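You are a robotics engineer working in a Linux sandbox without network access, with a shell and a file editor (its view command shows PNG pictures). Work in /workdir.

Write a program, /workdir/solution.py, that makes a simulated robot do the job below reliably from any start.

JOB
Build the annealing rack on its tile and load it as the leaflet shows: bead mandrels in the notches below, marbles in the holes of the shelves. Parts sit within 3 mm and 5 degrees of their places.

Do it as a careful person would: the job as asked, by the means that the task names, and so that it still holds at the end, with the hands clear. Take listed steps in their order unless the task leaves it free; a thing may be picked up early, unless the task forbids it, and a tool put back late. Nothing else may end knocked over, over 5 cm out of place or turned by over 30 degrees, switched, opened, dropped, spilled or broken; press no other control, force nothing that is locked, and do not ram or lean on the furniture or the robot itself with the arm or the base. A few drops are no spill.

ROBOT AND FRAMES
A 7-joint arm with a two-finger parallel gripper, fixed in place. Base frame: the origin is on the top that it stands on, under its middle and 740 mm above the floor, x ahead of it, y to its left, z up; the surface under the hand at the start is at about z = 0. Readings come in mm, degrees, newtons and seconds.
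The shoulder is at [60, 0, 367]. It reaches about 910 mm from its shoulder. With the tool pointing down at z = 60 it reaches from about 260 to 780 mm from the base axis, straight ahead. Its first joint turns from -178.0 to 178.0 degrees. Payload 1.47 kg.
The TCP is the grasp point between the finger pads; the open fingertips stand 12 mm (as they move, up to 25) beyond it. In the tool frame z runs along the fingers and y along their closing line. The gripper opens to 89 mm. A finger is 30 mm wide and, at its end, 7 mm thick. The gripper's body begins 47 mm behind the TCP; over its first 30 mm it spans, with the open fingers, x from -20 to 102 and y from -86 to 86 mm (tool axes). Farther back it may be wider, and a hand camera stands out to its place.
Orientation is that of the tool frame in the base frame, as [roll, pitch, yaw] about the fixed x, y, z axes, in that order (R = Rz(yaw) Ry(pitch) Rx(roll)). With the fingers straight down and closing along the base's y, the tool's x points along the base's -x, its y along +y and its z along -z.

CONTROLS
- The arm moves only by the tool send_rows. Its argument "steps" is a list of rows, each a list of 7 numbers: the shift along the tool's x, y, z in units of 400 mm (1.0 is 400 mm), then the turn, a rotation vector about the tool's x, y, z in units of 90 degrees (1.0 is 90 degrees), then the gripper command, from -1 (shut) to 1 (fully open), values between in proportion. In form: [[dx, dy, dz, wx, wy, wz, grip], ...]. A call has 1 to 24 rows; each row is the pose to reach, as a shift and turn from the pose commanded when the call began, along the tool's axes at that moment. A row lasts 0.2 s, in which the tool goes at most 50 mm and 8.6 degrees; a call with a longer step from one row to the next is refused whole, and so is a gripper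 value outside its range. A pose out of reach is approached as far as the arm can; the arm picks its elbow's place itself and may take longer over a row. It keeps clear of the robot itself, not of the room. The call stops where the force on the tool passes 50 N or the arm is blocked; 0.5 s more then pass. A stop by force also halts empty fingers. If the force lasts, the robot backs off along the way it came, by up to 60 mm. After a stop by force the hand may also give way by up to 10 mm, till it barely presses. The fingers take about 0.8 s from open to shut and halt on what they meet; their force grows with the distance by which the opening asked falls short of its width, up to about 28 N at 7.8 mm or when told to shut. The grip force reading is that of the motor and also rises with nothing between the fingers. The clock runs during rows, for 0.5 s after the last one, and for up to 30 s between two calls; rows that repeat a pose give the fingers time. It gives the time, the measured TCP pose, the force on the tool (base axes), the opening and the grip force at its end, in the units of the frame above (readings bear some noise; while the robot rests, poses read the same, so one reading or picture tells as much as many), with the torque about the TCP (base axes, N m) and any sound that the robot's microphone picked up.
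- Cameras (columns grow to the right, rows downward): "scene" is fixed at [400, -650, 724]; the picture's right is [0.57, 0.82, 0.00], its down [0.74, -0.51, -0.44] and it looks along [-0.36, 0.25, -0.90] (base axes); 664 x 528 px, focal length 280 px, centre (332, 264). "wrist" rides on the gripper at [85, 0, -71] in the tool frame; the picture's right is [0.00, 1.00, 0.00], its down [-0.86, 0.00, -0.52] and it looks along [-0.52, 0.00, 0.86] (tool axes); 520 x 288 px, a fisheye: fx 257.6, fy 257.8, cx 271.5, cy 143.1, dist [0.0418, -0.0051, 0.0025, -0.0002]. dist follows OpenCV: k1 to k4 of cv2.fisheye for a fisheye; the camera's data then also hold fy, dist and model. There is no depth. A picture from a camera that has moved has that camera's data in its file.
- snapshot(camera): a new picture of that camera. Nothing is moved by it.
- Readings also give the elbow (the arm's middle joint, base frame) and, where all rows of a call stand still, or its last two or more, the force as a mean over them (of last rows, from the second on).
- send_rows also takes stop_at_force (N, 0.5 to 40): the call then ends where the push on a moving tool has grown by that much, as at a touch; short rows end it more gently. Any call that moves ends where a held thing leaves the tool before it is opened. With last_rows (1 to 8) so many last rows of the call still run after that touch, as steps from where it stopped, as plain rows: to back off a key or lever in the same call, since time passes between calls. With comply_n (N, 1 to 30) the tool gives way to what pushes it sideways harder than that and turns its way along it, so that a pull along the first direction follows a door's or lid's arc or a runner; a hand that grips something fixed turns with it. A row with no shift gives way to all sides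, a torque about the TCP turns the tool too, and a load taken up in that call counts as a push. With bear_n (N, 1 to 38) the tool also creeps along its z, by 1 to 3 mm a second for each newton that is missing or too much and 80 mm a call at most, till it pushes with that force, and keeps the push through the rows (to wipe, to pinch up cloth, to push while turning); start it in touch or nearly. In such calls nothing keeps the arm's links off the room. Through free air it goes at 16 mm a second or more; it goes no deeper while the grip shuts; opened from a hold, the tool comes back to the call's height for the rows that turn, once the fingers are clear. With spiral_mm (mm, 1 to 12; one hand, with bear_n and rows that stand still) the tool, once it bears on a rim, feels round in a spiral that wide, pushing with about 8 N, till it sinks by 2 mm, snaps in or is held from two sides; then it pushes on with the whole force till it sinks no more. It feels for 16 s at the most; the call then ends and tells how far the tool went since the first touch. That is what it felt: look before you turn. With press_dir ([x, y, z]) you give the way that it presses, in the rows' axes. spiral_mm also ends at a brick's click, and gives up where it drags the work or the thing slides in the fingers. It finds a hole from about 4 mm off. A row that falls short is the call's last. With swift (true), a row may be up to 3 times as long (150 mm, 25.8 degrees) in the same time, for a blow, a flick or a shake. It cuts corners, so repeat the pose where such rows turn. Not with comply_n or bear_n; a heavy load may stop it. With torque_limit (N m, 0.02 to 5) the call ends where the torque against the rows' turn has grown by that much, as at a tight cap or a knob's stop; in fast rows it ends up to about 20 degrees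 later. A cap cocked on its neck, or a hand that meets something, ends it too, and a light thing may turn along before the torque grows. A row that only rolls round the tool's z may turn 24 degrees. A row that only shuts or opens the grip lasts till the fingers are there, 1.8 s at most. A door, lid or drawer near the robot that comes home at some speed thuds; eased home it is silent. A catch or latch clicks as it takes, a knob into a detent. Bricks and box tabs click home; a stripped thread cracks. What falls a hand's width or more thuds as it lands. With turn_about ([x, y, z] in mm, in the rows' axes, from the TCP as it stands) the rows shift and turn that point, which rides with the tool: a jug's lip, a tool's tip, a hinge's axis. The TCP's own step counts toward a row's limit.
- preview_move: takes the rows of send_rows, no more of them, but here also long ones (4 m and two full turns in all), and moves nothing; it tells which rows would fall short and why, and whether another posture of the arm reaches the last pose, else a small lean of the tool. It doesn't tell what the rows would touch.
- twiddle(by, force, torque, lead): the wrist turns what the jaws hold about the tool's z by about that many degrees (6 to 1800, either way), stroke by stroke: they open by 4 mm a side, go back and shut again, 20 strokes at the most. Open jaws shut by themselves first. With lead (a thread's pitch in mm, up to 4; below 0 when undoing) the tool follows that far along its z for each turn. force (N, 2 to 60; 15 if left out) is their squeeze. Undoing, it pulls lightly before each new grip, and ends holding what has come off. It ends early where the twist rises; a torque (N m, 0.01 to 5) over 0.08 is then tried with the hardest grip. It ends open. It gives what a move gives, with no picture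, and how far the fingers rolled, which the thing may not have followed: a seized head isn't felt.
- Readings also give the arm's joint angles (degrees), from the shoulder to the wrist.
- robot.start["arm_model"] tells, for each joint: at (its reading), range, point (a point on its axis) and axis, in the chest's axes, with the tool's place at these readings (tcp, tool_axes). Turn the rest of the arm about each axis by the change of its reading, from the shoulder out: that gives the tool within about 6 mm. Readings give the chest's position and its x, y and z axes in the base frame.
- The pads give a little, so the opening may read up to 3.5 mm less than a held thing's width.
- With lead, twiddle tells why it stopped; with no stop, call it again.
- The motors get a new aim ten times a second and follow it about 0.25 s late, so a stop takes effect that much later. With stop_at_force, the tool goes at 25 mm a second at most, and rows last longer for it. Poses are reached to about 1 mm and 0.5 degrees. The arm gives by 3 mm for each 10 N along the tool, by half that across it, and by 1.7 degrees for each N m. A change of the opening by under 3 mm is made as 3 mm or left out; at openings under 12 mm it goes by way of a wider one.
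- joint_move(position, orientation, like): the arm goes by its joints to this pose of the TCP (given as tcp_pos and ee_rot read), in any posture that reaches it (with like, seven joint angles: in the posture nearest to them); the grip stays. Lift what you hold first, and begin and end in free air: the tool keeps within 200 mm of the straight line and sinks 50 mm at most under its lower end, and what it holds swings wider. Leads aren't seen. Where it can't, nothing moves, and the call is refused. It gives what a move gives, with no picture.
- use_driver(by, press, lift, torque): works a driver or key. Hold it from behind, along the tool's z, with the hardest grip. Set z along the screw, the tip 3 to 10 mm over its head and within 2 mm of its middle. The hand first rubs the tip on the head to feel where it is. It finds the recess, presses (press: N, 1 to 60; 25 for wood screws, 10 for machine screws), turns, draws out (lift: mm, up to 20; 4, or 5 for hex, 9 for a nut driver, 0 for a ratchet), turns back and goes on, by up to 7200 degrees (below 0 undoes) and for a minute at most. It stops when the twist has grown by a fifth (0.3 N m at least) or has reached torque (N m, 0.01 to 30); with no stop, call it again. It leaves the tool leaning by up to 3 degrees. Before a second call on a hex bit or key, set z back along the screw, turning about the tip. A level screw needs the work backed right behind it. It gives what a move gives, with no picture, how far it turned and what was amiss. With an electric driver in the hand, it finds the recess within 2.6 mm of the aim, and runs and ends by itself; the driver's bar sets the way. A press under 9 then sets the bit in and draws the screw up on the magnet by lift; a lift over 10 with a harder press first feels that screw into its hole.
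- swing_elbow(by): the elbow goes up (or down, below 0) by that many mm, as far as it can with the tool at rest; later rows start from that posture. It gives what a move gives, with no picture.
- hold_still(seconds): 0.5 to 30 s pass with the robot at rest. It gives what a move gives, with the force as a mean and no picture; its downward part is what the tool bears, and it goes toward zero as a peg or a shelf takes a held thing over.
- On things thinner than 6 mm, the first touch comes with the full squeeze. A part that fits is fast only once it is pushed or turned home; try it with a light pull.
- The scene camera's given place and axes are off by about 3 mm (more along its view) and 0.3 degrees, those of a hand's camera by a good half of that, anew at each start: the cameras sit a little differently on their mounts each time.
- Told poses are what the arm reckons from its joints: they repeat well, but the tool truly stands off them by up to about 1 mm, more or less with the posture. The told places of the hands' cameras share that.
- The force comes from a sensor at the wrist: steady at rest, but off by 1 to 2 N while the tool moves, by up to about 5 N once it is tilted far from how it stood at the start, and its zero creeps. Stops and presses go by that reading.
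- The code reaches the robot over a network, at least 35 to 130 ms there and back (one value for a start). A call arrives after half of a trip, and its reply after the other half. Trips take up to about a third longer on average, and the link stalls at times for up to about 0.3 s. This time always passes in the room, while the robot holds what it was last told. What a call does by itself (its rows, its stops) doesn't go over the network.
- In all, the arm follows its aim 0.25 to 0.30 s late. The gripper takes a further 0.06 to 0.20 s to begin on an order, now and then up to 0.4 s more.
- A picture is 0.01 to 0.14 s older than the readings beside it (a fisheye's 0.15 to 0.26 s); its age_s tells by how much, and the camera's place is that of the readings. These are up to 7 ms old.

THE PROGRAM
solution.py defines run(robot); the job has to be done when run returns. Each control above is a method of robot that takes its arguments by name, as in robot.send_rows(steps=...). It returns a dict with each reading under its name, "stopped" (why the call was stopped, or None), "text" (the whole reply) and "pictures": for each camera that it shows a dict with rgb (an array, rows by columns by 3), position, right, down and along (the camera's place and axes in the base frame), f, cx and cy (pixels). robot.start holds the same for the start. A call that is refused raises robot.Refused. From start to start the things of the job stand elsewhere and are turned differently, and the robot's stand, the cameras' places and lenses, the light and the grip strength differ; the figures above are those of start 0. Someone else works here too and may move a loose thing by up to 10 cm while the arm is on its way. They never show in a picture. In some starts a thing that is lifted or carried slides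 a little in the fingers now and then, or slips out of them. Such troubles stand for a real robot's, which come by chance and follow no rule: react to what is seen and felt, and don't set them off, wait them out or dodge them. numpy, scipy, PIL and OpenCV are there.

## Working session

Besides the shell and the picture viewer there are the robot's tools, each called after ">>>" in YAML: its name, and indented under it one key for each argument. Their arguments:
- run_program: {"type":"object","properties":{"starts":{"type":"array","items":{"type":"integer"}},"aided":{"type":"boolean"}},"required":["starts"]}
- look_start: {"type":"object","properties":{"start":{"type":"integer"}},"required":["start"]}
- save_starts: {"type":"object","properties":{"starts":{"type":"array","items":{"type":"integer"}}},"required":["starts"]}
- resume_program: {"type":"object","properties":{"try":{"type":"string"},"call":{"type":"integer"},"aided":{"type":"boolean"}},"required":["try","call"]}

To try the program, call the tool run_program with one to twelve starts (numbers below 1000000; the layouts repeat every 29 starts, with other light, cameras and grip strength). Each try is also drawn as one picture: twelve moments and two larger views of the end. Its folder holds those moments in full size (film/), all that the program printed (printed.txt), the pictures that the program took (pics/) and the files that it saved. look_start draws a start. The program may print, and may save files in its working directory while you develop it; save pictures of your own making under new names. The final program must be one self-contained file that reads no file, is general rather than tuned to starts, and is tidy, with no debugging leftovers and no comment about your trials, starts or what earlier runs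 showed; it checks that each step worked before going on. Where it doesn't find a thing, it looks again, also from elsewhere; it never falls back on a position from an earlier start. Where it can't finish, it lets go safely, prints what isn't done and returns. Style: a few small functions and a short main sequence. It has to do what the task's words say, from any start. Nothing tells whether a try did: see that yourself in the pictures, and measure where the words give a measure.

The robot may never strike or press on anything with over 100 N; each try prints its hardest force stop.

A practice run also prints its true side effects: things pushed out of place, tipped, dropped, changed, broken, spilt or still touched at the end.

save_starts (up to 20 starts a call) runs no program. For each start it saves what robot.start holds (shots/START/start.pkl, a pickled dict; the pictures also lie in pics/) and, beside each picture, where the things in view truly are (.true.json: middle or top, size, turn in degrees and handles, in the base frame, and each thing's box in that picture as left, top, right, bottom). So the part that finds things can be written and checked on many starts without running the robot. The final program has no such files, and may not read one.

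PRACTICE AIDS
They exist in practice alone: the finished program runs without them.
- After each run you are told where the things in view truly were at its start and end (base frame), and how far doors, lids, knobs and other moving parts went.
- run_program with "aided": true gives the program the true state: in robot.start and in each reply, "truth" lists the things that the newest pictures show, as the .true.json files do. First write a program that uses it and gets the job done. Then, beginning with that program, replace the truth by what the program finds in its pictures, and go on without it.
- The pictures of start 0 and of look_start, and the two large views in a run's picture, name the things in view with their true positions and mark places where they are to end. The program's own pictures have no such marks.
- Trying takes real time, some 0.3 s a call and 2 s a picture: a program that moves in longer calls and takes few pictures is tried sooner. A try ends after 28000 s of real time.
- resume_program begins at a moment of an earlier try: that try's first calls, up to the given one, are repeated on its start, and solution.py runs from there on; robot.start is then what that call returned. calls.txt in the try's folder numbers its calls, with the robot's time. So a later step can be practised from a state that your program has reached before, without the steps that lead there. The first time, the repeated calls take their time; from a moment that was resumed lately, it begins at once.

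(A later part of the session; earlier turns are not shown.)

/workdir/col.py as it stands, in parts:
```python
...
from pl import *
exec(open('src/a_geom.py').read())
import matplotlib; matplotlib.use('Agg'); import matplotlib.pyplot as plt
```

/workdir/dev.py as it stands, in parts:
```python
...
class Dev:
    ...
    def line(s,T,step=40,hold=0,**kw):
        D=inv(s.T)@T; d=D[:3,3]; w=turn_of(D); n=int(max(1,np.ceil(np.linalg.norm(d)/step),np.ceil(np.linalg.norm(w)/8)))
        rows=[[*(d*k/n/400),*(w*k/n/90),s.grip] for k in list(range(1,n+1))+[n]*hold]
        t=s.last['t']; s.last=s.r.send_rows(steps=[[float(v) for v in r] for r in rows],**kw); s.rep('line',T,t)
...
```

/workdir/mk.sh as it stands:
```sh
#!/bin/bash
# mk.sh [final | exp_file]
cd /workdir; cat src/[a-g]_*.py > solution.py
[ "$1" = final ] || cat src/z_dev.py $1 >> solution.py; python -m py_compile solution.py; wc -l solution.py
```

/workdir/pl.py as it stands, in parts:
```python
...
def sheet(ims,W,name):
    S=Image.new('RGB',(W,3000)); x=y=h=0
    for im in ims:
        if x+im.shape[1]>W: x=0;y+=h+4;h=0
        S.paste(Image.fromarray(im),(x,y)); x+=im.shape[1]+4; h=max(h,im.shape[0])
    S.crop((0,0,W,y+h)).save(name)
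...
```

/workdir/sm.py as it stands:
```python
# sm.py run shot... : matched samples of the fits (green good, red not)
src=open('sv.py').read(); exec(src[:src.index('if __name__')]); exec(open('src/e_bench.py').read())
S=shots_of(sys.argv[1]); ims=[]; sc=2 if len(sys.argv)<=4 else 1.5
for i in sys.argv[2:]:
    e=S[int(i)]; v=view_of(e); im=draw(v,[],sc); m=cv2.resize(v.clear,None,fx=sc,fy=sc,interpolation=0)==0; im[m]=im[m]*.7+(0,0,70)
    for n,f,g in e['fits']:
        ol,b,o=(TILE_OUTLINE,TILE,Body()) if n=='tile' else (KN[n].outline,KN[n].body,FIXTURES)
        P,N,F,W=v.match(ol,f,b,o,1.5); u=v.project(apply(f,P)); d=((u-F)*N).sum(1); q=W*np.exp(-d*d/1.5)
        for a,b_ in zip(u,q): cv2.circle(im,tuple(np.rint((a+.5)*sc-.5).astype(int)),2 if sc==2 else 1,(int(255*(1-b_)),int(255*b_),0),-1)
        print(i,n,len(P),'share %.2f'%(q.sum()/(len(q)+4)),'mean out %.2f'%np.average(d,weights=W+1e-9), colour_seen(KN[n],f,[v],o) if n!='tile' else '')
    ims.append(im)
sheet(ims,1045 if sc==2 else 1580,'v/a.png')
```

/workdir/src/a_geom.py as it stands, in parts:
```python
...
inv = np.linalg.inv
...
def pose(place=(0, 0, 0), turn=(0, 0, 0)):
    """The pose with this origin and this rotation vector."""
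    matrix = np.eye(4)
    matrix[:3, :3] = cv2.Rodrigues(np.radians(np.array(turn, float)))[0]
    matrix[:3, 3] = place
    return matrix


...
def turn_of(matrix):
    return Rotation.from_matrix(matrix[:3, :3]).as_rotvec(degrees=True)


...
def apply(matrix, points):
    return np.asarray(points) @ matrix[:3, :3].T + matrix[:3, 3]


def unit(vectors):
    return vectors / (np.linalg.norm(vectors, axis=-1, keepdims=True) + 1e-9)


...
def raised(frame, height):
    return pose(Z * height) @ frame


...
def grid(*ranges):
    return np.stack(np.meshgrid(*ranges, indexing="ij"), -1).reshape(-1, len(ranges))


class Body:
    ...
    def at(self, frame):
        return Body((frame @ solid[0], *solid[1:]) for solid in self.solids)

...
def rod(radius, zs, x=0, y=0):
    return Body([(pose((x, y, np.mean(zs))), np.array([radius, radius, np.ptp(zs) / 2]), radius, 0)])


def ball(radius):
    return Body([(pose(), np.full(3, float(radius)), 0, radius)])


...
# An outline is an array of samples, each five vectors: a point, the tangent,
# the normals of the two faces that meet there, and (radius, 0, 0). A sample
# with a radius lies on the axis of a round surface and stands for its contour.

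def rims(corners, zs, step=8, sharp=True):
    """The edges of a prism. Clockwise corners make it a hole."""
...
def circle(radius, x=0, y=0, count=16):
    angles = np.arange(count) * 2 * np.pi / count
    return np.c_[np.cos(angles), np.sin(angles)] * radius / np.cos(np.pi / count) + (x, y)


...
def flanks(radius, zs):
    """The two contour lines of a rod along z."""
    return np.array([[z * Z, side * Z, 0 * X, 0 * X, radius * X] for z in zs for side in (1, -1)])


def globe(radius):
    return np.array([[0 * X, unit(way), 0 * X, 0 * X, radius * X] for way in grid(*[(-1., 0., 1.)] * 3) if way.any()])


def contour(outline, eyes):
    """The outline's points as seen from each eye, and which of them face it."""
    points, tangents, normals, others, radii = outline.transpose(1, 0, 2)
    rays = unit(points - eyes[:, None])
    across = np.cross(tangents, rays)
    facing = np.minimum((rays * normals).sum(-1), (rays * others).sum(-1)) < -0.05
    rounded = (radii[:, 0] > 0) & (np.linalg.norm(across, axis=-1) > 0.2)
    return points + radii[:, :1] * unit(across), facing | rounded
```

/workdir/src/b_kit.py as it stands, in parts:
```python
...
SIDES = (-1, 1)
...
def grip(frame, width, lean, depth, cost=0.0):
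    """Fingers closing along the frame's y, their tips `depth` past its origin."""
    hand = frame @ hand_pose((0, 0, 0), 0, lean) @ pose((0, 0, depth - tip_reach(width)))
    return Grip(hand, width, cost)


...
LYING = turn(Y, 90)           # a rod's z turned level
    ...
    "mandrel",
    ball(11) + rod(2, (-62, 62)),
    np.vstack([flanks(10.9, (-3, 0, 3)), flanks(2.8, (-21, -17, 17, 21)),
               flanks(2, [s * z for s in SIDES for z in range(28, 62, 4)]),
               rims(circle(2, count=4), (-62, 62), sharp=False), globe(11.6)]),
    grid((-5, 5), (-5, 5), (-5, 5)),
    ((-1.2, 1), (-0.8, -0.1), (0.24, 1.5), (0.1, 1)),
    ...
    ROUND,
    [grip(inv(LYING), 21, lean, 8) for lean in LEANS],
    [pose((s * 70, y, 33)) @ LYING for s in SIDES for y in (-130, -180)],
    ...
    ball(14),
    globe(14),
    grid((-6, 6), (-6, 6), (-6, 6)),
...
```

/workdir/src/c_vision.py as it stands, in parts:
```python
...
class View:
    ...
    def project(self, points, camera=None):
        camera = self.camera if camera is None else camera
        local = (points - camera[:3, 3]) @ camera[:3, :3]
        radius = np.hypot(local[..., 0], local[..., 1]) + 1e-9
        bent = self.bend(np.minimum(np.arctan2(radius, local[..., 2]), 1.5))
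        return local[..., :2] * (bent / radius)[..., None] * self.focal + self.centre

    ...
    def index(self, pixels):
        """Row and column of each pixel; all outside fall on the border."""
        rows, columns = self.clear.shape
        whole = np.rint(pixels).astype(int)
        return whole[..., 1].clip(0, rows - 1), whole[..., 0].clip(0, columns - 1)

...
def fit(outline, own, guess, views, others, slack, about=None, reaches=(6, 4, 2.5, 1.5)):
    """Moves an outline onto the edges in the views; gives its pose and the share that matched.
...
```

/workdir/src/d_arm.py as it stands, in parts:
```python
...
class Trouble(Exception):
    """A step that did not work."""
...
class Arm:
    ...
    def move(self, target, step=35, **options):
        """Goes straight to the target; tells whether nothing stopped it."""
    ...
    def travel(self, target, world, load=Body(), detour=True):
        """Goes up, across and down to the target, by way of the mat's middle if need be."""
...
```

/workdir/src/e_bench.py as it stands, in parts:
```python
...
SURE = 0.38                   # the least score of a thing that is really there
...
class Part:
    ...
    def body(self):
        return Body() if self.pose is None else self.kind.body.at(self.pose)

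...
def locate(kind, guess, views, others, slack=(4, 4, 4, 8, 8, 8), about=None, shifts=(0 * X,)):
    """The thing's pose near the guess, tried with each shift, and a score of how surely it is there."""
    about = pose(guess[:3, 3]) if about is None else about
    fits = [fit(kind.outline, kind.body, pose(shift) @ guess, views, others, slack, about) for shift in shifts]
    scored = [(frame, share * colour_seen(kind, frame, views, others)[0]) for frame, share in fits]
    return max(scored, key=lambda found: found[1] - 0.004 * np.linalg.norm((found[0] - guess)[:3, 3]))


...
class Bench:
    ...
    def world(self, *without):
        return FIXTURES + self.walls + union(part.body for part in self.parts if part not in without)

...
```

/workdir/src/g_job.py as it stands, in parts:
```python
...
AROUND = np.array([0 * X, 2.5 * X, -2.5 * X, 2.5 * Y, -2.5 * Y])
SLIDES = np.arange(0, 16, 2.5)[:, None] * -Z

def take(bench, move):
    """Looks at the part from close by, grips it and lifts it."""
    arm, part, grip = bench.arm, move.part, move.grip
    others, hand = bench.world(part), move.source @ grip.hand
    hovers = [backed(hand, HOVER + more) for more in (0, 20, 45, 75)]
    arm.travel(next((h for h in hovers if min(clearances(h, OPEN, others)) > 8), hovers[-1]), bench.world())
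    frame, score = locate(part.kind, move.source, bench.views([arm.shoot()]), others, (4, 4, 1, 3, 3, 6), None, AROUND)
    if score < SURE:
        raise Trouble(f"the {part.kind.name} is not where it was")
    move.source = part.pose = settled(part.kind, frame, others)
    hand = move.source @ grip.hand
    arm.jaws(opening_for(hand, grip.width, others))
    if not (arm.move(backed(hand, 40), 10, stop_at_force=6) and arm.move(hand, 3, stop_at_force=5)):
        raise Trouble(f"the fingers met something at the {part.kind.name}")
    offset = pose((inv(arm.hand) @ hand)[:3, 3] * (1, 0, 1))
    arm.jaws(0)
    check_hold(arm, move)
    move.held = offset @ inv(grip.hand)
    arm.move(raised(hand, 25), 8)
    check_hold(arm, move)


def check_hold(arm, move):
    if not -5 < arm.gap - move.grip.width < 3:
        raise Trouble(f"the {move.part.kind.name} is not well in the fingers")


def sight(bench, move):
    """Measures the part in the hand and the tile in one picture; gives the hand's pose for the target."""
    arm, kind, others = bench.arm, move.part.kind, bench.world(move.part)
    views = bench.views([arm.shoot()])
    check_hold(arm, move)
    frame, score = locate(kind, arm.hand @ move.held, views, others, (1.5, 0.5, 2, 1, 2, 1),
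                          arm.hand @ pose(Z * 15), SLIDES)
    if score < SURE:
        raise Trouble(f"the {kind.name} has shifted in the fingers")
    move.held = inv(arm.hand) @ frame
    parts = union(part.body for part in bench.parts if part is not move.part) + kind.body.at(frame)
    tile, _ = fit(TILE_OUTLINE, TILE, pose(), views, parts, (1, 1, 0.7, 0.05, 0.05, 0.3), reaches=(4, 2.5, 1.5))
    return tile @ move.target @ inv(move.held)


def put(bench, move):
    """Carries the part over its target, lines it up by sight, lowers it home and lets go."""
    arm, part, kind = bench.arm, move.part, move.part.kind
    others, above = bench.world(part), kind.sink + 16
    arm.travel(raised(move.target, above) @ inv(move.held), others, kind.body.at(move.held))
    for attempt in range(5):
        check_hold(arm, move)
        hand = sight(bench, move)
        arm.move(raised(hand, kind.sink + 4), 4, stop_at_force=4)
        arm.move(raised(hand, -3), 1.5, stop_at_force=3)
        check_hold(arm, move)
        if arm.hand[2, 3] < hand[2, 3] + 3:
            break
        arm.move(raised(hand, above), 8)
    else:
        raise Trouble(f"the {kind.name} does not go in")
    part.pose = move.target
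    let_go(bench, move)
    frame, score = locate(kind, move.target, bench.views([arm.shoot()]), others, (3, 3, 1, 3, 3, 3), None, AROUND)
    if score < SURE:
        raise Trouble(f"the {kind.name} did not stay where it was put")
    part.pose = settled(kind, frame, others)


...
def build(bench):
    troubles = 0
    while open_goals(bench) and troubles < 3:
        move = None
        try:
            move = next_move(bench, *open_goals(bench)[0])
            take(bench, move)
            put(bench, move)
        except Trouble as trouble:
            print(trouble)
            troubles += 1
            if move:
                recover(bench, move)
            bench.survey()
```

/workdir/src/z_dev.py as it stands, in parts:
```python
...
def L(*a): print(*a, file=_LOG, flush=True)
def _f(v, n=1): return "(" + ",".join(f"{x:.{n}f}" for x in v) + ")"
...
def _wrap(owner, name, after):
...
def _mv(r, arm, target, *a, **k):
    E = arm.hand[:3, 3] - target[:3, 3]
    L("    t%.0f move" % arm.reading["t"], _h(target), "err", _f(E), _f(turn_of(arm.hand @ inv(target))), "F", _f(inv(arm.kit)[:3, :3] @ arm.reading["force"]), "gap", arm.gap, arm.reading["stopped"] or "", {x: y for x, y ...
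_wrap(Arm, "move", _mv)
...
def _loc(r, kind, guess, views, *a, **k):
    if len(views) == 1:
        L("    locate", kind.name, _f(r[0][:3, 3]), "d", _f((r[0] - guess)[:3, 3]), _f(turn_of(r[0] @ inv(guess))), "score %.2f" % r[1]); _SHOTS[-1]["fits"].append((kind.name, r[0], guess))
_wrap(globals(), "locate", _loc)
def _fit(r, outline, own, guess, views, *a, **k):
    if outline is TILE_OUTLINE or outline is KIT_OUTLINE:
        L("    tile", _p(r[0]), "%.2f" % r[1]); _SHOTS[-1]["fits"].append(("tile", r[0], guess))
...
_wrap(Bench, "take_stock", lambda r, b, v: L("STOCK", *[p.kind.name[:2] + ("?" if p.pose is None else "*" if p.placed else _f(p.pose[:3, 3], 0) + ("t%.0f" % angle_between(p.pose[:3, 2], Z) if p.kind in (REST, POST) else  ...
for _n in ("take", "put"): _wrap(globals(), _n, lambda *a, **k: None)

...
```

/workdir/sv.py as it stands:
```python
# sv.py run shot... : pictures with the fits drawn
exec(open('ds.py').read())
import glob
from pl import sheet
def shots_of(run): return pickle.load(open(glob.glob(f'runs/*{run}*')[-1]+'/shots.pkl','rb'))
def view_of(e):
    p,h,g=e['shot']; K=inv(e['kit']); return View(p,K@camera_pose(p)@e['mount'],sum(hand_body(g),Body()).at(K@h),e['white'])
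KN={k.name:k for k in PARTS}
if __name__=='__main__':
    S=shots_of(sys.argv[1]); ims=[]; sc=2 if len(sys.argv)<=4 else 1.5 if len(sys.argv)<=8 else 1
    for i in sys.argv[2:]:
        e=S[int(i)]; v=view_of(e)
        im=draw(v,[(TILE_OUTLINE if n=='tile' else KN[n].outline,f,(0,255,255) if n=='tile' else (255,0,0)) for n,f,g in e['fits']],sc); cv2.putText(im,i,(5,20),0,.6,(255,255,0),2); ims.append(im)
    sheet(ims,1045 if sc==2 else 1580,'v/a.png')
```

```bash
cd /workdir && grep -n -E "shot|locate mandrel" runs/010*/log.txt | tail -22 | cut -c1-120; python sm.py 010 38 39
```

```text
140:    shot 28
148:    shot 29
154:    shot 30
155:    locate mandrel (-69.7,-129.4,32.8) d (0.6,0.5,-0.2) (0.1,0.3,-0.5) score 0.44
164:    shot 31
165:    locate mandrel (-54.4,0.2,77.8) d (-0.3,0.4,0.8) (1.1,0.1,0.2) score 0.27
177:    shot 32
179:    shot 33
181:    shot 34
183:    shot 35
185:    shot 36
187:    shot 37
192:    shot 38
193:    locate mandrel (-69.9,-128.9,32.9) d (0.8,0.5,-0.1) (0.0,0.9,-0.6) score 0.44
202:    shot 39
203:    locate mandrel (-54.4,0.3,77.7) d (-0.5,0.1,0.4) (0.7,0.1,0.2) score 0.34
215:    shot 40
217:    shot 41
219:    shot 42
221:    shot 43
223:    shot 44
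225:    shot 45
38 mandrel 71 share 0.61 mean out 0.37 (np.float32(0.7179699), 8)
39 mandrel 62 share 0.68 mean out 0.26 (np.float32(0.5044744), 8)
```

View /workdir/v/a.png

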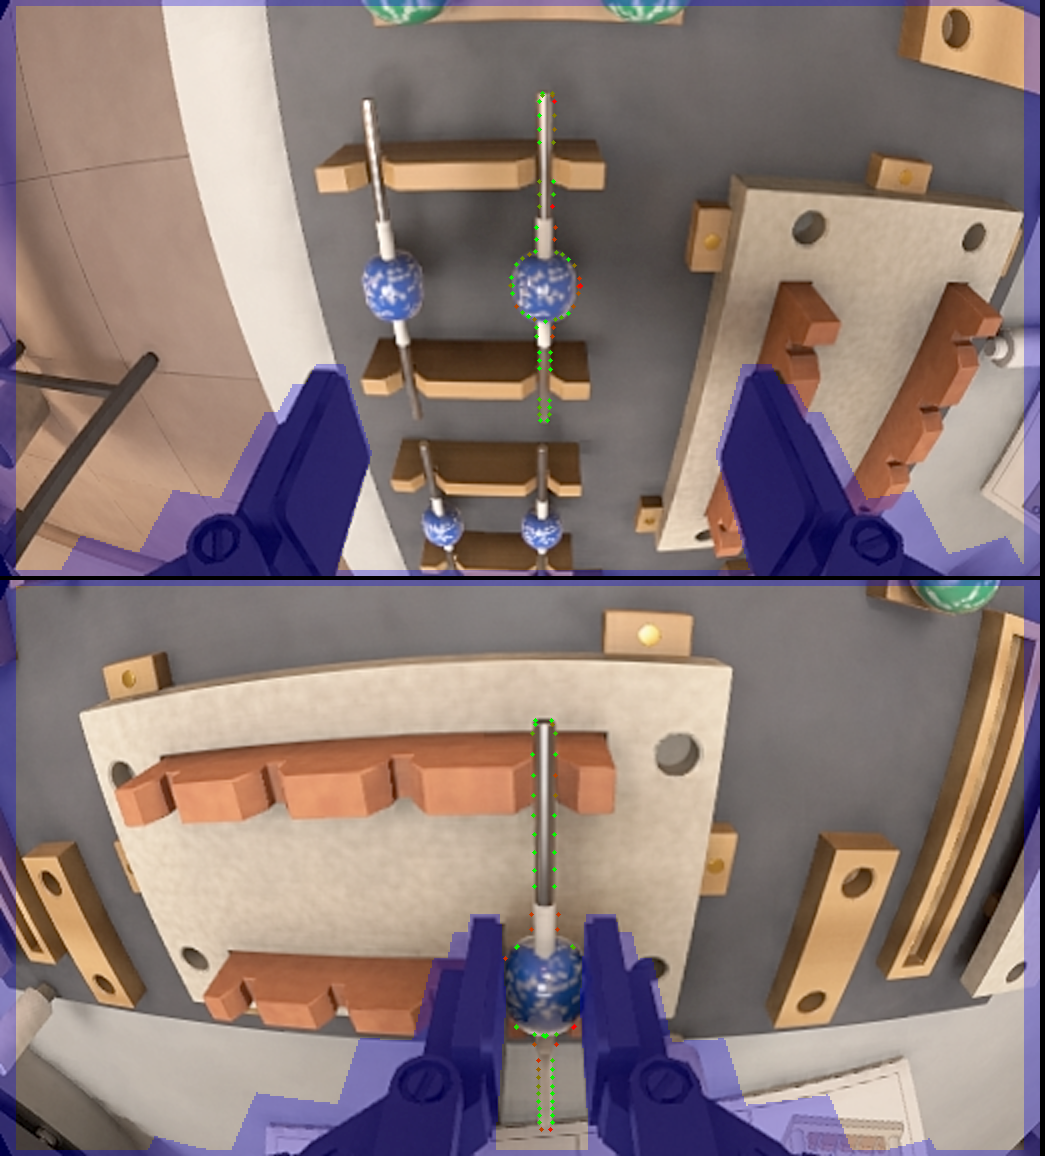

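```bash
cd /workdir && cat > prof.py <<'E'
# prof.py run shot halfL halfW : rectified plane through the fitted part's z axis facing the camera
src=open('sv.py').read(); exec(src[:src.index('if __name__')])
S=shots_of(sys.argv[1]); ims=[]; hl,hw=float(sys.argv[2]),float(sys.argv[3]); k=1000/(2*hl)
for i in sys.argv[4:]:
    e=S[int(i)]; v=view_of(e); n,f,g=[x for x in e['fits'] if x[0]!='tile'][0]
    ax=f[:3,2]; side=unit(np.cross(ax,v.eye-f[:3,3]))
    a,b=np.meshgrid(np.arange(-hl,hl,1/k),np.arange(-hw,hw,1/k))
    P=f[:3,3]+a[...,None]*ax+b[...,None]*side
    im=cv2.remap(v.picture['rgb'],np.float32(v.project(P)),None,cv2.INTER_CUBIC); im=(255*(im/255.)**.75).astype(np.uint8)
    for t in range(-int(hl)//5*5,int(hl),5): cv2.line(im,(int((t+hl)*k),0),(int((t+hl)*k),14 if t%10==0 else 7),(255,255,0),1)
    for t in range(-int(hw)//5*5,int(hw),5): cv2.line(im,(0,int((t+hw)*k)),(14 if t%10==0 else 7,int((t+hw)*k)),(255,255,0),1)
    p,fc=(x[0] for x in contour(KN[n].outline,apply(inv(f),v.eye)[None]))
    for q in apply(f,p[fc]):
        r=q-v.eye; nrm=np.cross(ax,side); q2=v.eye+r*((f[:3,3]-v.eye)@nrm)/(r@nrm)-f[:3,3]
        cv2.circle(im,(int((q2@ax+hl)*k),int((q2@side+hw)*k)),1,(255,0,0),-1)
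    ims.append(im)
sheet(ims,1010,'v/a.png')
E
python prof.py 010 66 14 30 38 31 39
```

```text
(no output)
```

View /workdir/v/a.png

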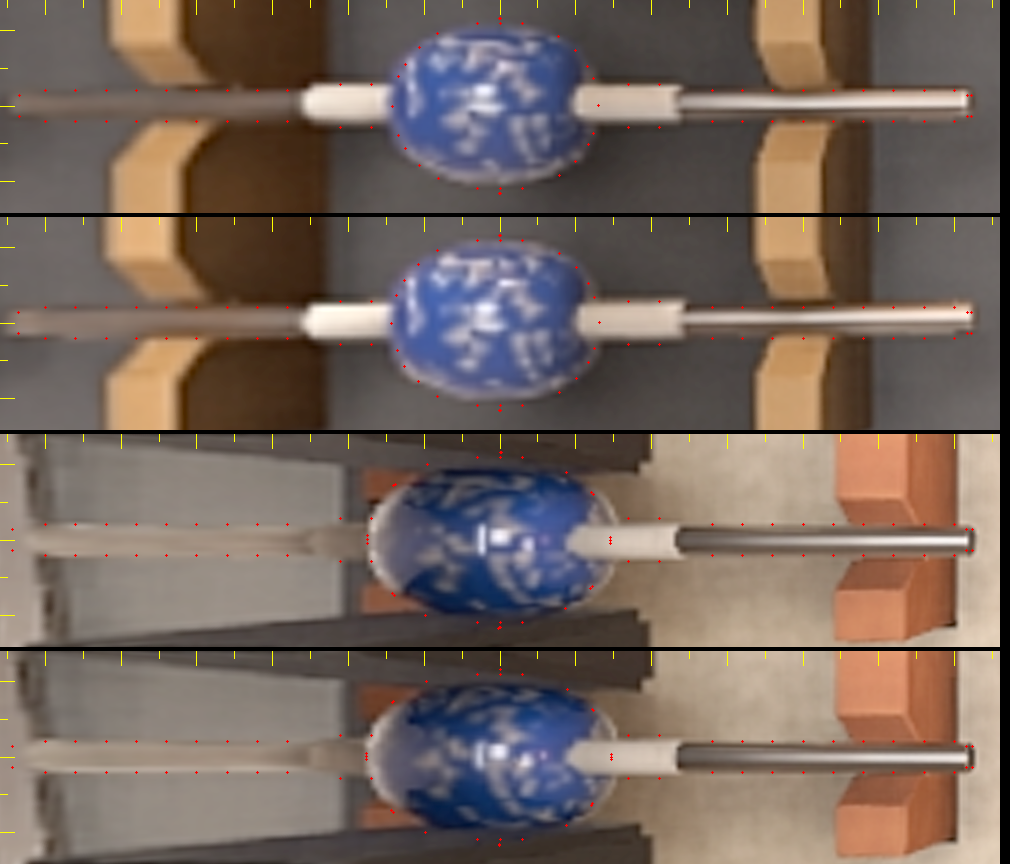

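```bash
cd /workdir && python - <<'E'
s=open('src/a_geom.py').read()
s=s.replace('''# the normals of the two faces that meet there, and (radius, 0, 0). A sample
# with a radius lies on the axis of a round surface and stands for its contour.''','''# the normals of the two faces that meet there, and three radii. A sample with
# radii lies on the axis of a round surface and stands for its contour.''')
s=s.replace("0 * X, 0 * X, radius * X] for z in zs","0 * X, 0 * X, np.full(3, radius)] for z in zs")
s=s.replace('''def globe(radius):
    return np.array([[0 * X, unit(way), 0 * X, 0 * X, radius * X] for way in grid(*[(-1., 0., 1.)] * 3) if way.any()])''','''def globe(*radii):
    return np.array([[0 * X, unit(way), 0 * X, 0 * X, radii] for way in grid(*[(-1., 0., 1.)] * 3) if way.any()])''')
s=s.replace("return points + radii[:, :1] * unit(across), facing | rounded","return points + radii * unit(radii * across), facing | rounded")
open('src/a_geom.py','w').write(s)
s=open('src/b_kit.py').read()
s=s.replace('''    ball(11) + rod(2, (-62, 62)),
    np.vstack([flanks(10.9, (-3, 0, 3)), flanks(2.8, (-21, -17, 17, 21)),
               flanks(2, [s * z for s in SIDES for z in range(28, 62, 4)]),
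               rims(circle(2, count=4), (-62, 62), sharp=False), globe(11.6)]),
    grid((-5, 5), (-5, 5), (-5, 5)),''','''    ball(10) + rod(2, (-62, 62)),
    np.vstack([globe(10, 10, 12.6), flanks(2.3, (-22, -19, -16, 16, 19, 22)),
               flanks(2, [s * z for s in SIDES for z in range(28, 62, 5)]),
               rims(circle(2, count=4), (-62, 62), sharp=False), rims(circle(2.3, count=4), (-24, 24), sharp=False)]),
    grid((-4, 4), (-4, 4), (-5, 0, 5)),''')
s=s.replace("[grip(inv(LYING), 21, lean, 8)","[grip(inv(LYING), 20, lean, 8)")
s=s.replace("globe(14),","globe(14, 14, 14),")
open('src/b_kit.py','w').write(s)
s=open('src/g_job.py').read()
a=s.index('def put('); b=s.index('    part.pose = move.target\n')
s=s[:a]+'''def lower(arm, hand, start):
    """Lowers the hand till its load bears, giving way to pushes from the side; tells how high it stayed."""
    arm.move(raised(hand, start), 4, stop_at_force=4)
    weight = arm.force
    arm.move(raised(hand, -4), 1.5, stop_at_force=3)
    for _ in range(20):
        push, height = arm.force - weight, arm.hand[2, 3] - hand[2, 3]
        if push[2] > (4 if height < 2 else 9) or height < -3.5 or arm.gap < 3:
            break
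        arm.move(pose((*np.clip(push[:2] * 0.4, -0.8, 0.8), -1.2)) @ inv(arm.kit) @ arm.aim)
    return arm.hand[2, 3] - hand[2, 3]


def put(bench, move):
    """Carries the part over its target, lines it up by sight, lowers it home and lets go."""
    arm, part, kind = bench.arm, move.part, move.part.kind
    others, above = bench.world(part), kind.sink + 16
    arm.travel(raised(move.target, above) @ inv(move.held), others, kind.body.at(move.held))
    for attempt in range(5):
        check_hold(arm, move)
        hand = sight(bench, move)
        height = lower(arm, hand, kind.sink + 4)
        check_hold(arm, move)
        if height < 3:
            break
        arm.move(raised(hand, above), 8)
    else:
        raise Trouble(f"the {kind.name} does not go in")
'''+s[b:]
s=s.replace("score < SURE","score < 0.2").replace("troubles < 3","troubles < 5")
open('src/g_job.py','w').write(s)
s=open('src/z_dev.py').read()
s=s.replace('''arm.reading["stopped"] or "", {x''','''(arm.reading["stopped"] or "").replace("stopped in row ", "STOP").replace(": the force on the tool changed by as much as was asked; the commanded pose now lies on the row's line, as far along as the tool got", ""), {x''')
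s=s.replace('''for _n in ("take", "put")''','''_wrap(globals(), "lower", lambda r, arm, *a: L("    lowered %.1f" % r, "F", _f(arm.force)))
for _n in ("take", "put")''')
open('src/z_dev.py','w').write(s)
E
./mk.sh; cat > lg.sh <<'E'
#!/bin/bash
# lg.sh run : short log
grep -E "^(MOVE|STOCK|END|  !!|    (locate|lowered))" /workdir/runs/*$1*/log.txt | cut -c1-${2:-200}
E
chmod +x lg.sh
```

```text
1407 solution.py
```

>>> run_program:
  starts: [18]

```text
start 18: the program ran to its end; ended at 649 s after 386 calls; force stops 0; side effects: none; picture: runs/014_start18/film.png
truly, at the start (base frame, mm): notched mandrel rest middle [257.0, -606.0, 35.0], turned 180.0 degrees; narrow kiln shelf middle [277.0, -668.0, 32.0], turned 180.0 degrees; notched mandrel rest middle [257.0, -174.0, 35.0], turned 180.0 degrees; narrow kiln shelf middle [277.0, -112.0, 32.0], turned 180.0 degrees; kiln post middle [258.0, -526.0, 50.0], turned 136.0 degrees; sea swirl marble middle [402.0, -556.0, 37.0], turned 90.0 degrees; bead mandrel middle [417.0, -460.0, 33.0], turned 90.0 degrees; kiln post middle [273.0, -216.0, 50.0], turned -121.0 degrees; sea swirl marble middle [402.0, -224.0, 37.0], turned 90.0 degrees; bead mandrel middle [417.0, -320.0, 33.0], turned 90.0 degrees; kiln post middle [196.0, -508.0, 35.0], turned 175.0 degrees; sea swirl marble middle [342.0, -556.0, 37.0], turned 90.0 degrees; bead mandrel middle [367.0, -460.0, 33.0], turned 90.0 degrees; kiln post middle [101.0, -363.0, 11.0], turned -88.0 degrees; sea swirl marble middle [342.0, -224.0, 37.0], turned 90.0 degrees; bead mandrel middle [367.0, -320.0, 33.0], turned 90.0 degrees
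truly, at the end (base frame, mm): notched mandrel rest middle [197.0, -391.0, 37.0], turned 90.0 degrees; narrow kiln shelf middle [277.0, -668.0, 32.0], turned 180.0 degrees; notched mandrel rest middle [277.0, -391.0, 37.0], turned 90.0 degrees; narrow kiln shelf middle [277.0, -112.0, 32.0], turned 180.0 degrees; kiln post middle [257.0, -525.0, 50.0], turned 136.0 degrees; sea swirl marble middle [402.0, -556.0, 37.0], turned 90.0 degrees; bead mandrel middle [238.0, -409.0, 46.0], turned 180.0 degrees; kiln post middle [273.0, -216.0, 50.0], turned -121.0 degrees; sea swirl marble middle [402.0, -224.0, 37.0], turned 90.0 degrees; bead mandrel middle [238.0, -337.0, 46.0], turned 180.0 degrees; kiln post middle [386.0, -321.0, 50.0], turned -147.0 degrees; sea swirl marble middle [342.0, -556.0, 37.0], turned 90.0 degrees; bead mandrel middle [239.0, -445.0, 46.0], turned -180.0 degrees; kiln post middle [101.0, -363.0, 11.0], turned -88.0 degrees; sea swirl marble middle [342.0, -224.0, 37.0], turned 90.0 degrees; bead mandrel middle [238.0, -373.0, 46.0], turned 180.0 degrees
the post has shifted in the fingers
the post has shifted in the fingers
the post has shifted in the fingers
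the post has shifted in the fingers
the post has shifted in the fingers
```

```bash
cd /workdir; ./lg.sh 014 170 | head -70; grep -n -E "^CK|^MOVE post" runs/014*/log.txt | cut -c1-30 | tr '\n' ' '
```

```text
STOCK re(-216,-20,35)t90 re(217,-20,35)t90 ma(-70,-130,33) ma(-70,-180,33) ma(70,-130,33) ma(70,-180,33) po(174,-36,50)t0 po(-136,-21,50)t0 po(-117,41,36)t61 po(27,136,11
MOVE rest (-216,-20,35) -> (0,40,37) w 12 cost 0.6 (-216.4,-20.0,59.3)hd-90 ln0 (-0.0,40.0,61.3)hd180 ln-0 cpu 29
    locate rest (-215.9,-20.0,34.9) d (0.5,0.1,-0.1) (0.6,-1.9,-0.1) score 0.67
    locate rest (1.0,40.4,63.3) d (0.7,0.3,-0.6) (0.3,-0.4,-0.2) score 0.57
    lowered 0.0 F (0.8,0.3,3.0)
    locate rest (-0.2,40.1,36.8) d (-0.2,0.1,-0.2) (-1.1,-0.6,-0.1) score 0.73
MOVE rest (217,-20,35) -> (0,-40,37) w 12 cost 3.7 (216.9,10.9,62.3)hd-90 ln-15 (31.1,-40.0,64.3)hd180 ln-15 cpu 30
    locate rest (215.4,-19.9,35.0) d (-1.4,0.4,0.0) (0.2,1.0,0.0) score 0.61
    locate rest (0.0,-40.1,64.4) d (-0.3,0.1,0.5) (-0.1,0.3,-0.1) score 0.58
    lowered 0.2 F (2.3,0.5,6.5)
    locate rest (-0.1,-39.6,37.0) d (-0.1,0.4,-0.0) (0.2,-0.7,-0.1) score 0.67
MOVE mandrel (-70,-130,33) -> (-54,0,46) w 20 cost 0.2 (-70.4,-129.9,50.3)hd-180 ln0 (-54.0,-0.0,63.3)hd-90 ln-0 cpu 31
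    locate mandrel (-69.6,-129.5,33.2) d (0.8,0.4,0.2) (0.1,0.7,-0.1) score 0.58
    locate mandrel (-54.5,1.2,70.1) d (-0.5,1.2,-4.1) (1.0,0.2,0.3) score 0.28
    lowered -3.6 F (0.3,-0.2,0.0)
    locate mandrel (-54.6,-1.9,45.8) d (-0.6,-1.9,-0.2) (-0.4,-0.2,0.1) score 0.62
MOVE mandrel (-70,-180,33) -> (-18,0,46) w 20 cost 1.4 (-70.3,-180.1,50.3)hd180 ln-0 (-18.0,-0.0,63.3)hd-90 ln-0 cpu 32
    locate mandrel (-69.5,-179.5,33.1) d (0.8,0.6,0.1) (0.1,0.2,-0.0) score 0.53
    locate mandrel (-18.4,0.7,73.2) d (-0.3,0.5,-0.7) (1.5,0.1,0.4) score 0.31
    lowered -0.8 F (0.9,-0.1,5.2)
    locate mandrel (-18.2,-1.1,45.8) d (-0.2,-1.1,-0.2) (-0.2,0.0,0.1) score 0.62
MOVE mandrel (70,-130,33) -> (18,0,46) w 20 cost 1.7 (69.6,-130.0,50.3)hd180 ln-0 (18.0,-0.0,63.3)hd-90 ln-0 cpu 33
    locate mandrel (70.6,-129.4,33.1) d (1.0,0.5,0.1) (0.0,0.1,-0.2) score 0.53
    locate mandrel (18.0,0.3,70.9) d (-0.2,0.8,-3.2) (0.3,0.1,0.6) score 0.29
    lowered -3.3 F (1.5,0.5,5.5)
    locate mandrel (17.3,-1.3,45.8) d (-0.7,-1.3,-0.2) (-0.1,0.1,-0.1) score 0.63
MOVE mandrel (70,-180,33) -> (54,0,46) w 20 cost 1.4 (69.8,-180.1,50.3)hd180 ln-0 (54.0,-0.0,63.3)hd-90 ln-0 cpu 33
    locate mandrel (70.3,-179.8,33.1) d (0.5,0.3,0.1) (0.0,-0.1,-0.2) score 0.53
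    locate mandrel (54.2,0.8,73.4) d (-0.2,0.8,-0.7) (1.3,0.0,0.6) score 0.27
    lowered -1.2 F (1.5,0.7,5.6)
    locate mandrel (52.9,-1.5,45.8) d (-1.1,-1.5,-0.2) (0.0,0.1,-0.3) score 0.65
MOVE post (-117,41,36) -> (70,-148,50) w 22 cost 7.0 (-96.6,41.2,67.8)hd-180 ln26 (57.4,-160.6,83.4)hd-135 ln-35 cpu 35
    locate post (-116.9,41.1,36.2) d (0.5,-0.1,0.0) (-0.0,-0.6,0.0) score 0.65
    locate post (70.1,-148.0,76.6) d (-0.3,0.0,0.0) (0.1,0.1,0.1) score 0.19
  !! put the post has shifted in the fingers
STOCK re* re* ma* ma* ma* ma* po(174,-36,50)t0 po(-136,-21,50)t0 po(-118,42,36)t61 po(27,137,11)t90 sh(-278,-40,32) sh(278,-40,32) ma(-166,-105,37) ma(-167,-165,37) ma(16
MOVE post (-118,42,36) -> (70,-148,50) w 22 cost 7.0 (-96.9,41.6,68.0)hd180 ln26 (57.4,-160.6,83.4)hd-135 ln-35 cpu 38
    locate post (-116.8,41.8,36.2) d (0.8,0.2,-0.1) (0.0,-0.2,0.1) score 0.66
    locate post (69.9,-148.1,75.7) d (-0.2,-0.2,0.0) (-0.3,-0.2,0.1) score 0.22
    lowered 1.3 F (0.5,0.1,5.0)
    locate post (69.8,-147.9,49.3) d (-0.2,0.1,-0.7) (1.4,-1.5,0.0) score 0.56
MOVE post (-136,-21,50) -> (-91,40,56) w 22 cost 0.0 (-135.9,-21.0,76.3)hd-150 ln0 (-91.0,40.0,82.3)hd180 ln0 cpu 39
    locate post (-136.6,-20.5,50.2) d (-0.7,0.5,0.2) (0.3,-0.9,-0.5) score 0.56
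    locate post (-90.1,40.0,81.4) d (0.7,0.1,-0.5) (-0.7,-0.9,-0.0) score 0.17
  !! put the post has shifted in the fingers
STOCK re* re* ma* ma* ma* ma* po(174,-36,50)t0 po(-136,-21,50)t0 po(69,-149,50)t0 po(27,137,11)t90 sh(-278,-40,32) sh(278,-40,32) ma(-166,-104,37) ma(-167,-165,37) ma(166
MOVE post (-136,-21,50) -> (-91,40,56) w 22 cost 0.0 (-135.9,-20.9,76.3)hd-150 ln0 (-91.0,40.0,82.3)hd180 ln0 cpu 41
    locate post (-136.3,-20.5,50.0) d (-0.4,0.4,0.0) (0.2,-0.8,-0.8) score 0.55
    locate post (-89.8,40.2,80.4) d (0.9,0.2,-1.3) (-0.0,-0.4,0.0) score 0.16
  !! put the post has shifted in the fingers
STOCK re* re* ma* ma* ma* ma* po(174,-36,50)t0 po(-136,-21,50)t0 po(69,-149,50)t0 po(27,137,11)t90 sh(-278,-40,32) sh(278,-40,32) ma(-166,-105,37) ma(-166,-165,37) ma(166
MOVE post (-136,-21,50) -> (-91,40,56) w 22 cost 0.0 (-135.9,-20.8,76.3)hd-150 ln0 (-91.0,40.0,82.3)hd180 ln0 cpu 43
    locate post (-136.5,-20.5,50.1) d (-0.6,0.3,0.1) (0.3,-0.7,-0.3) score 0.56
    locate post (-90.2,40.2,81.8) d (0.5,0.3,-0.1) (0.4,-0.9,0.0) score 0.13
  !! put the post has shifted in the fingers
STOCK re* re* ma* ma* ma* ma* po(174,-36,50)t0 po(-135,-20,50)t0 po(69,-149,50)t0 po(27,137,11)t90 sh(-278,-40,32) sh(278,-40,32) ma(-166,-105,37) ma(-167,-165,37) ma(166
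MOVE post (-135,-20,50) -> (-91,40,56) w 22 cost 0.0 (-134.8,-19.8,76.3)hd-150 ln0 (-91.0,40.0,82.3)hd180 ln0 cpu 45
    locate post (-135.3,-19.6,49.9) d (-0.5,0.3,-0.1) (0.3,-0.7,-0.4) score 0.50
    locate post (-89.4,40.3,80.9) d (1.0,0.2,-1.4) (-0.2,-0.5,-0.0) score 0.16
  !! put the post has shifted in the fingers
STOCK re* re* ma* ma* ma* ma* po(174,-36,50)t0 po(-135,-20,50)t0 po(69,-149,50)t0 po(27,137,11)t90 sh(-278,-40,32) sh(278,-40,32) ma(-166,-105,37) ma(-167,-165,37) ma(166
END cpu 47
18:CK 23 50:CK 51 78:CK 75 104:CK 97 132:CK 121 160:CK 145 188:CK 169 189:MOVE post (-117,41,36) ->  225:CK 208 226:MOVE post (-118,42,36) ->  251:CK 230 252:MOVE post (-136,-21,50) -> 288:CK 269 289:MOVE post (-136,-21,50) -> 325:CK 308 326:MOVE post (-136,-21,50) -> 362:CK 347 363:MOVE post (-135,-20,50) -> 
```

```bash
cd /workdir && grep -B1 -E "locate (post|mandrel)" runs/014*/log.txt | grep -v '^--' | paste - - | awk '{print $2,$4,$5,$NF}' | tr '\n' ';'; python sm.py 014 15 21 27 35 38 46
```

```text
14 mandrel (-69.6,-129.5,33.2) 0.58;15 mandrel (-54.5,1.2,70.1) 0.28;16 mandrel (-54.6,-1.9,45.8) 0.62;17 mandrel (-69.5,-179.5,33.1) 0.53;18 mandrel (-18.4,0.7,73.2) 0.31;19 mandrel (-18.2,-1.1,45.8) 0.62;20 mandrel (70.6,-129.4,33.1) 0.53;21 mandrel (18.0,0.3,70.9) 0.29;22 mandrel (17.3,-1.3,45.8) 0.63;23 mandrel (70.3,-179.8,33.1) 0.53;24 mandrel (54.2,0.8,73.4) 0.27;25 mandrel (52.9,-1.5,45.8) 0.65;26 post (-116.9,41.1,36.2) 0.65;27 post (70.1,-148.0,76.6) 0.19;34 post (-116.8,41.8,36.2) 0.66;35 post (69.9,-148.1,75.7) 0.22;36 post (69.8,-147.9,49.3) 0.56;37 post (-136.6,-20.5,50.2) 0.56;38 post (-90.1,40.0,81.4) 0.17;45 post (-136.3,-20.5,50.0) 0.55;46 post (-89.8,40.2,80.4) 0.16;53 post (-136.5,-20.5,50.1) 0.56;54 post (-90.2,40.2,81.8) 0.13;61 post (-135.3,-19.6,49.9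) 0.50;62 post (-89.4,40.3,80.9) 0.16;15 mandrel 65 share 0.54 mean out 0.28 (np.float32(0.52188534), 12)
15 tile 266 share 0.65 mean out 0.01 
21 mandrel 65 share 0.60 mean out 0.12 (np.float32(0.4902848), 12)
21 tile 269 share 0.66 mean out 0.00 
27 post 55 share 0.47 mean out 0.12 (np.float32(0.21201484), 14)
35 post 56 share 0.47 mean out 0.08 (np.float32(0.2513666), 14)
35 tile 234 share 0.61 mean out -0.03 
38 post 38 share 0.49 mean out -0.37 (np.float32(0.3272401), 14)
46 post 40 share 0.54 mean out -0.17 (np.float32(0.29360995), 14)
```

View /workdir/v/a.png

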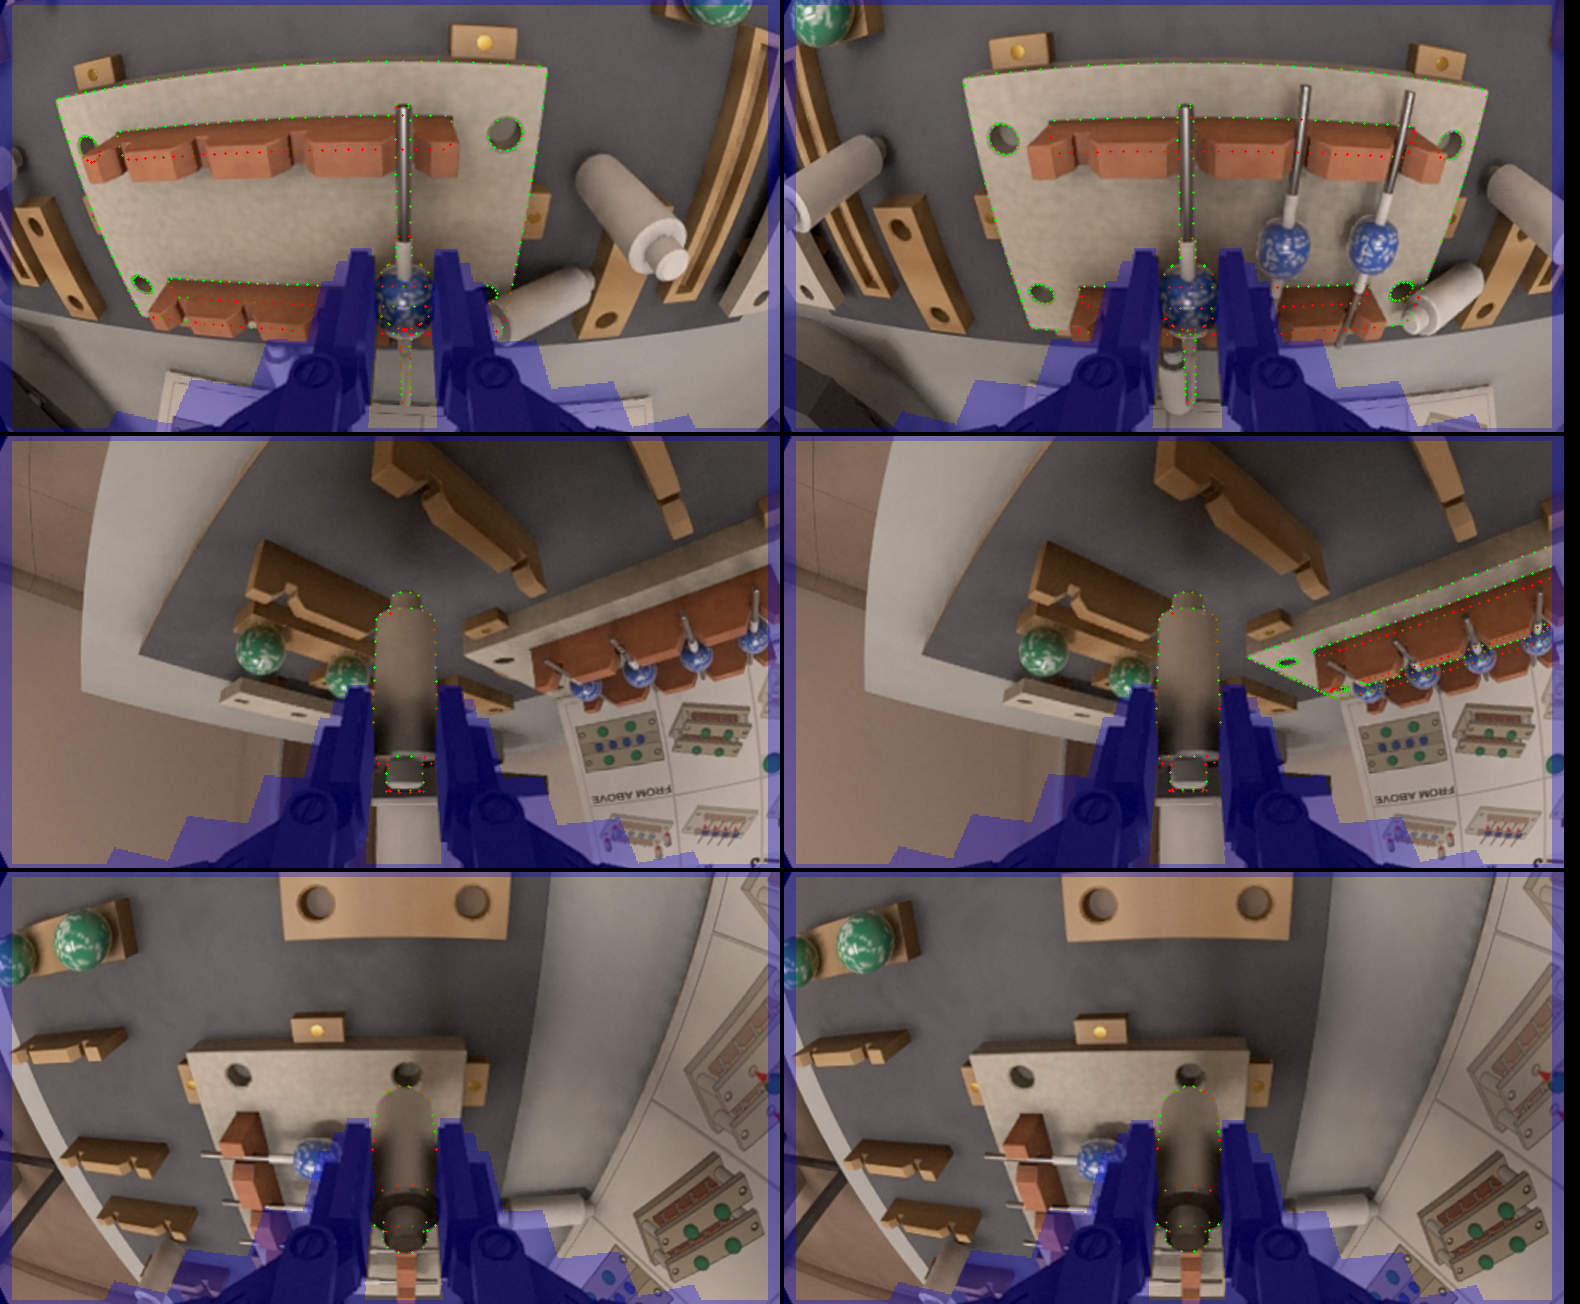

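```bash
cd /workdir && python - <<'E'
s=open('src/g_job.py').read()
s=s.replace('''    frame, score = locate(kind, arm.hand @ move.held, views, others, (1.5, 0.5, 2, 1, 2, 1),
                          arm.hand @ pose(Z * 15), SLIDES)
    if score < 0.2:
''','''    frame, score = in_hand(kind, arm.hand, move.held, views, others)
    if score < 0.3:
''')
s=s.replace('''def sight(bench''','''def in_hand(kind, hand, held, views, others):
    """The pose of a held part, which may have slid down, and the share of its outline that shows there."""
    fits = [fit(kind.outline, kind.body, raised(hand @ held, -slide), views, others,
                (0.2, 0.2, 0.7, 0.5, 1.5, 0.5), hand @ pose(Z * 15), (4, 2.5, 1.5)) for slide in SLIDES]
    return max(fits, key=lambda found: found[1] - 0.008 * np.linalg.norm((found[0] - hand @ held)[:3, 3]))


def sight(bench''')
s=s.replace("SLIDES = np.arange(0, 16, 2.5)[:, None] * -Z","SLIDES = np.arange(0, 16, 1.5)")
s=s.replace("height < -3.5","height < -7")
open('src/g_job.py','w').write(s)
s=open('src/z_dev.py').read()
s=s.replace('''def _fit(r''','''def _inh(r, kind, hand, held, views, others):
    guess = hand @ held
    L("    locate-held", kind.name, _f(r[0][:3, 3]), "d", _f((r[0] - guess)[:3, 3]), _f(turn_of(r[0] @ inv(guess))), "score %.2f" % r[1], "shot", len(_SHOTS) - 1)
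    _SHOTS[-1]["fits"].append((kind.name, r[0], guess)); _SHOTS[-1]["held"] = (kind.name, hand, held, others.solids)
_wrap(globals(), "in_hand", _inh)
def _fit(r''')
s=s.replace('''"score %.2f" % r[1]); _SHOTS[-1]["fits"].append((kind.name, r[0], guess))
_wrap(globals(), "locate"''','''"score %.2f" % r[1], "shot", len(_SHOTS) - 1); _SHOTS[-1]["fits"].append((kind.name, r[0], guess))
_wrap(globals(), "locate"''')
open('src/z_dev.py','w').write(s)
E
./mk.sh; echo /workdir/runs/014_start18/ck_230.pkl > resume.txt
```

```text
1418 solution.py
```

>>> resume_program:
  try: "014_start18"
  call: 230

```text
start 18: the program ran to its end; ended at 790 s after 262 calls; force stops 0; side effects: none; picture: runs/015_start18/film.png
truly, at the start (base frame, mm): notched mandrel rest middle [257.0, -606.0, 35.0], turned 180.0 degrees; narrow kiln shelf middle [277.0, -668.0, 32.0], turned 180.0 degrees; notched mandrel rest middle [257.0, -174.0, 35.0], turned 180.0 degrees; narrow kiln shelf middle [277.0, -112.0, 32.0], turned 180.0 degrees; kiln post middle [258.0, -526.0, 50.0], turned 136.0 degrees; sea swirl marble middle [402.0, -556.0, 37.0], turned 90.0 degrees; bead mandrel middle [417.0, -460.0, 33.0], turned 90.0 degrees; kiln post middle [273.0, -216.0, 50.0], turned -121.0 degrees; sea swirl marble middle [402.0, -224.0, 37.0], turned 90.0 degrees; bead mandrel middle [417.0, -320.0, 33.0], turned 90.0 degrees; kiln post middle [196.0, -508.0, 35.0], turned 175.0 degrees; sea swirl marble middle [342.0, -556.0, 37.0], turned 90.0 degrees; bead mandrel middle [367.0, -460.0, 33.0], turned 90.0 degrees; kiln post middle [101.0, -363.0, 11.0], turned -88.0 degrees; sea swirl marble middle [342.0, -224.0, 37.0], turned 90.0 degrees; bead mandrel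 middle [367.0, -320.0, 33.0], turned 90.0 degrees
truly, at the end (base frame, mm): notched mandrel rest middle [197.0, -391.0, 37.0], turned 90.0 degrees; narrow kiln shelf middle [198.0, -391.0, 88.0], turned 90.0 degrees; narrow kiln shelf middle [278.0, -390.0, 88.0], turned 90.0 degrees; kiln post middle [197.0, -481.0, 56.0], turned 106.0 degrees; sea swirl marble middle [278.0, -354.0, 105.0], turned 42.0 degrees; bead mandrel middle [238.0, -409.0, 46.0], turned 180.0 degrees; kiln post middle [278.0, -481.0, 56.0], turned -166.0 degrees; sea swirl marble middle [198.0, -355.0, 105.0], turned 29.0 degrees; bead mandrel middle [239.0, -337.0, 46.0], turned 180.0 degrees; kiln post middle [197.0, -300.0, 56.0], turned 167.0 degrees; sea swirl marble middle [278.0, -426.0, 105.0], turned 30.0 degrees; bead mandrel middle [239.0, -445.0, 46.0], turned -180.0 degrees; kiln post middle [277.0, -299.0, 56.0], turned 13.0 degrees; sea swirl marble middle [198.0, -427.0, 105.0], turned 29.0 degrees; bead mandrel middle [238.0, -373.0, 46.0], turned 180.0 degrees; rack tile middle [237.0, -390.0, 22.0], turned 90.0 degrees
```

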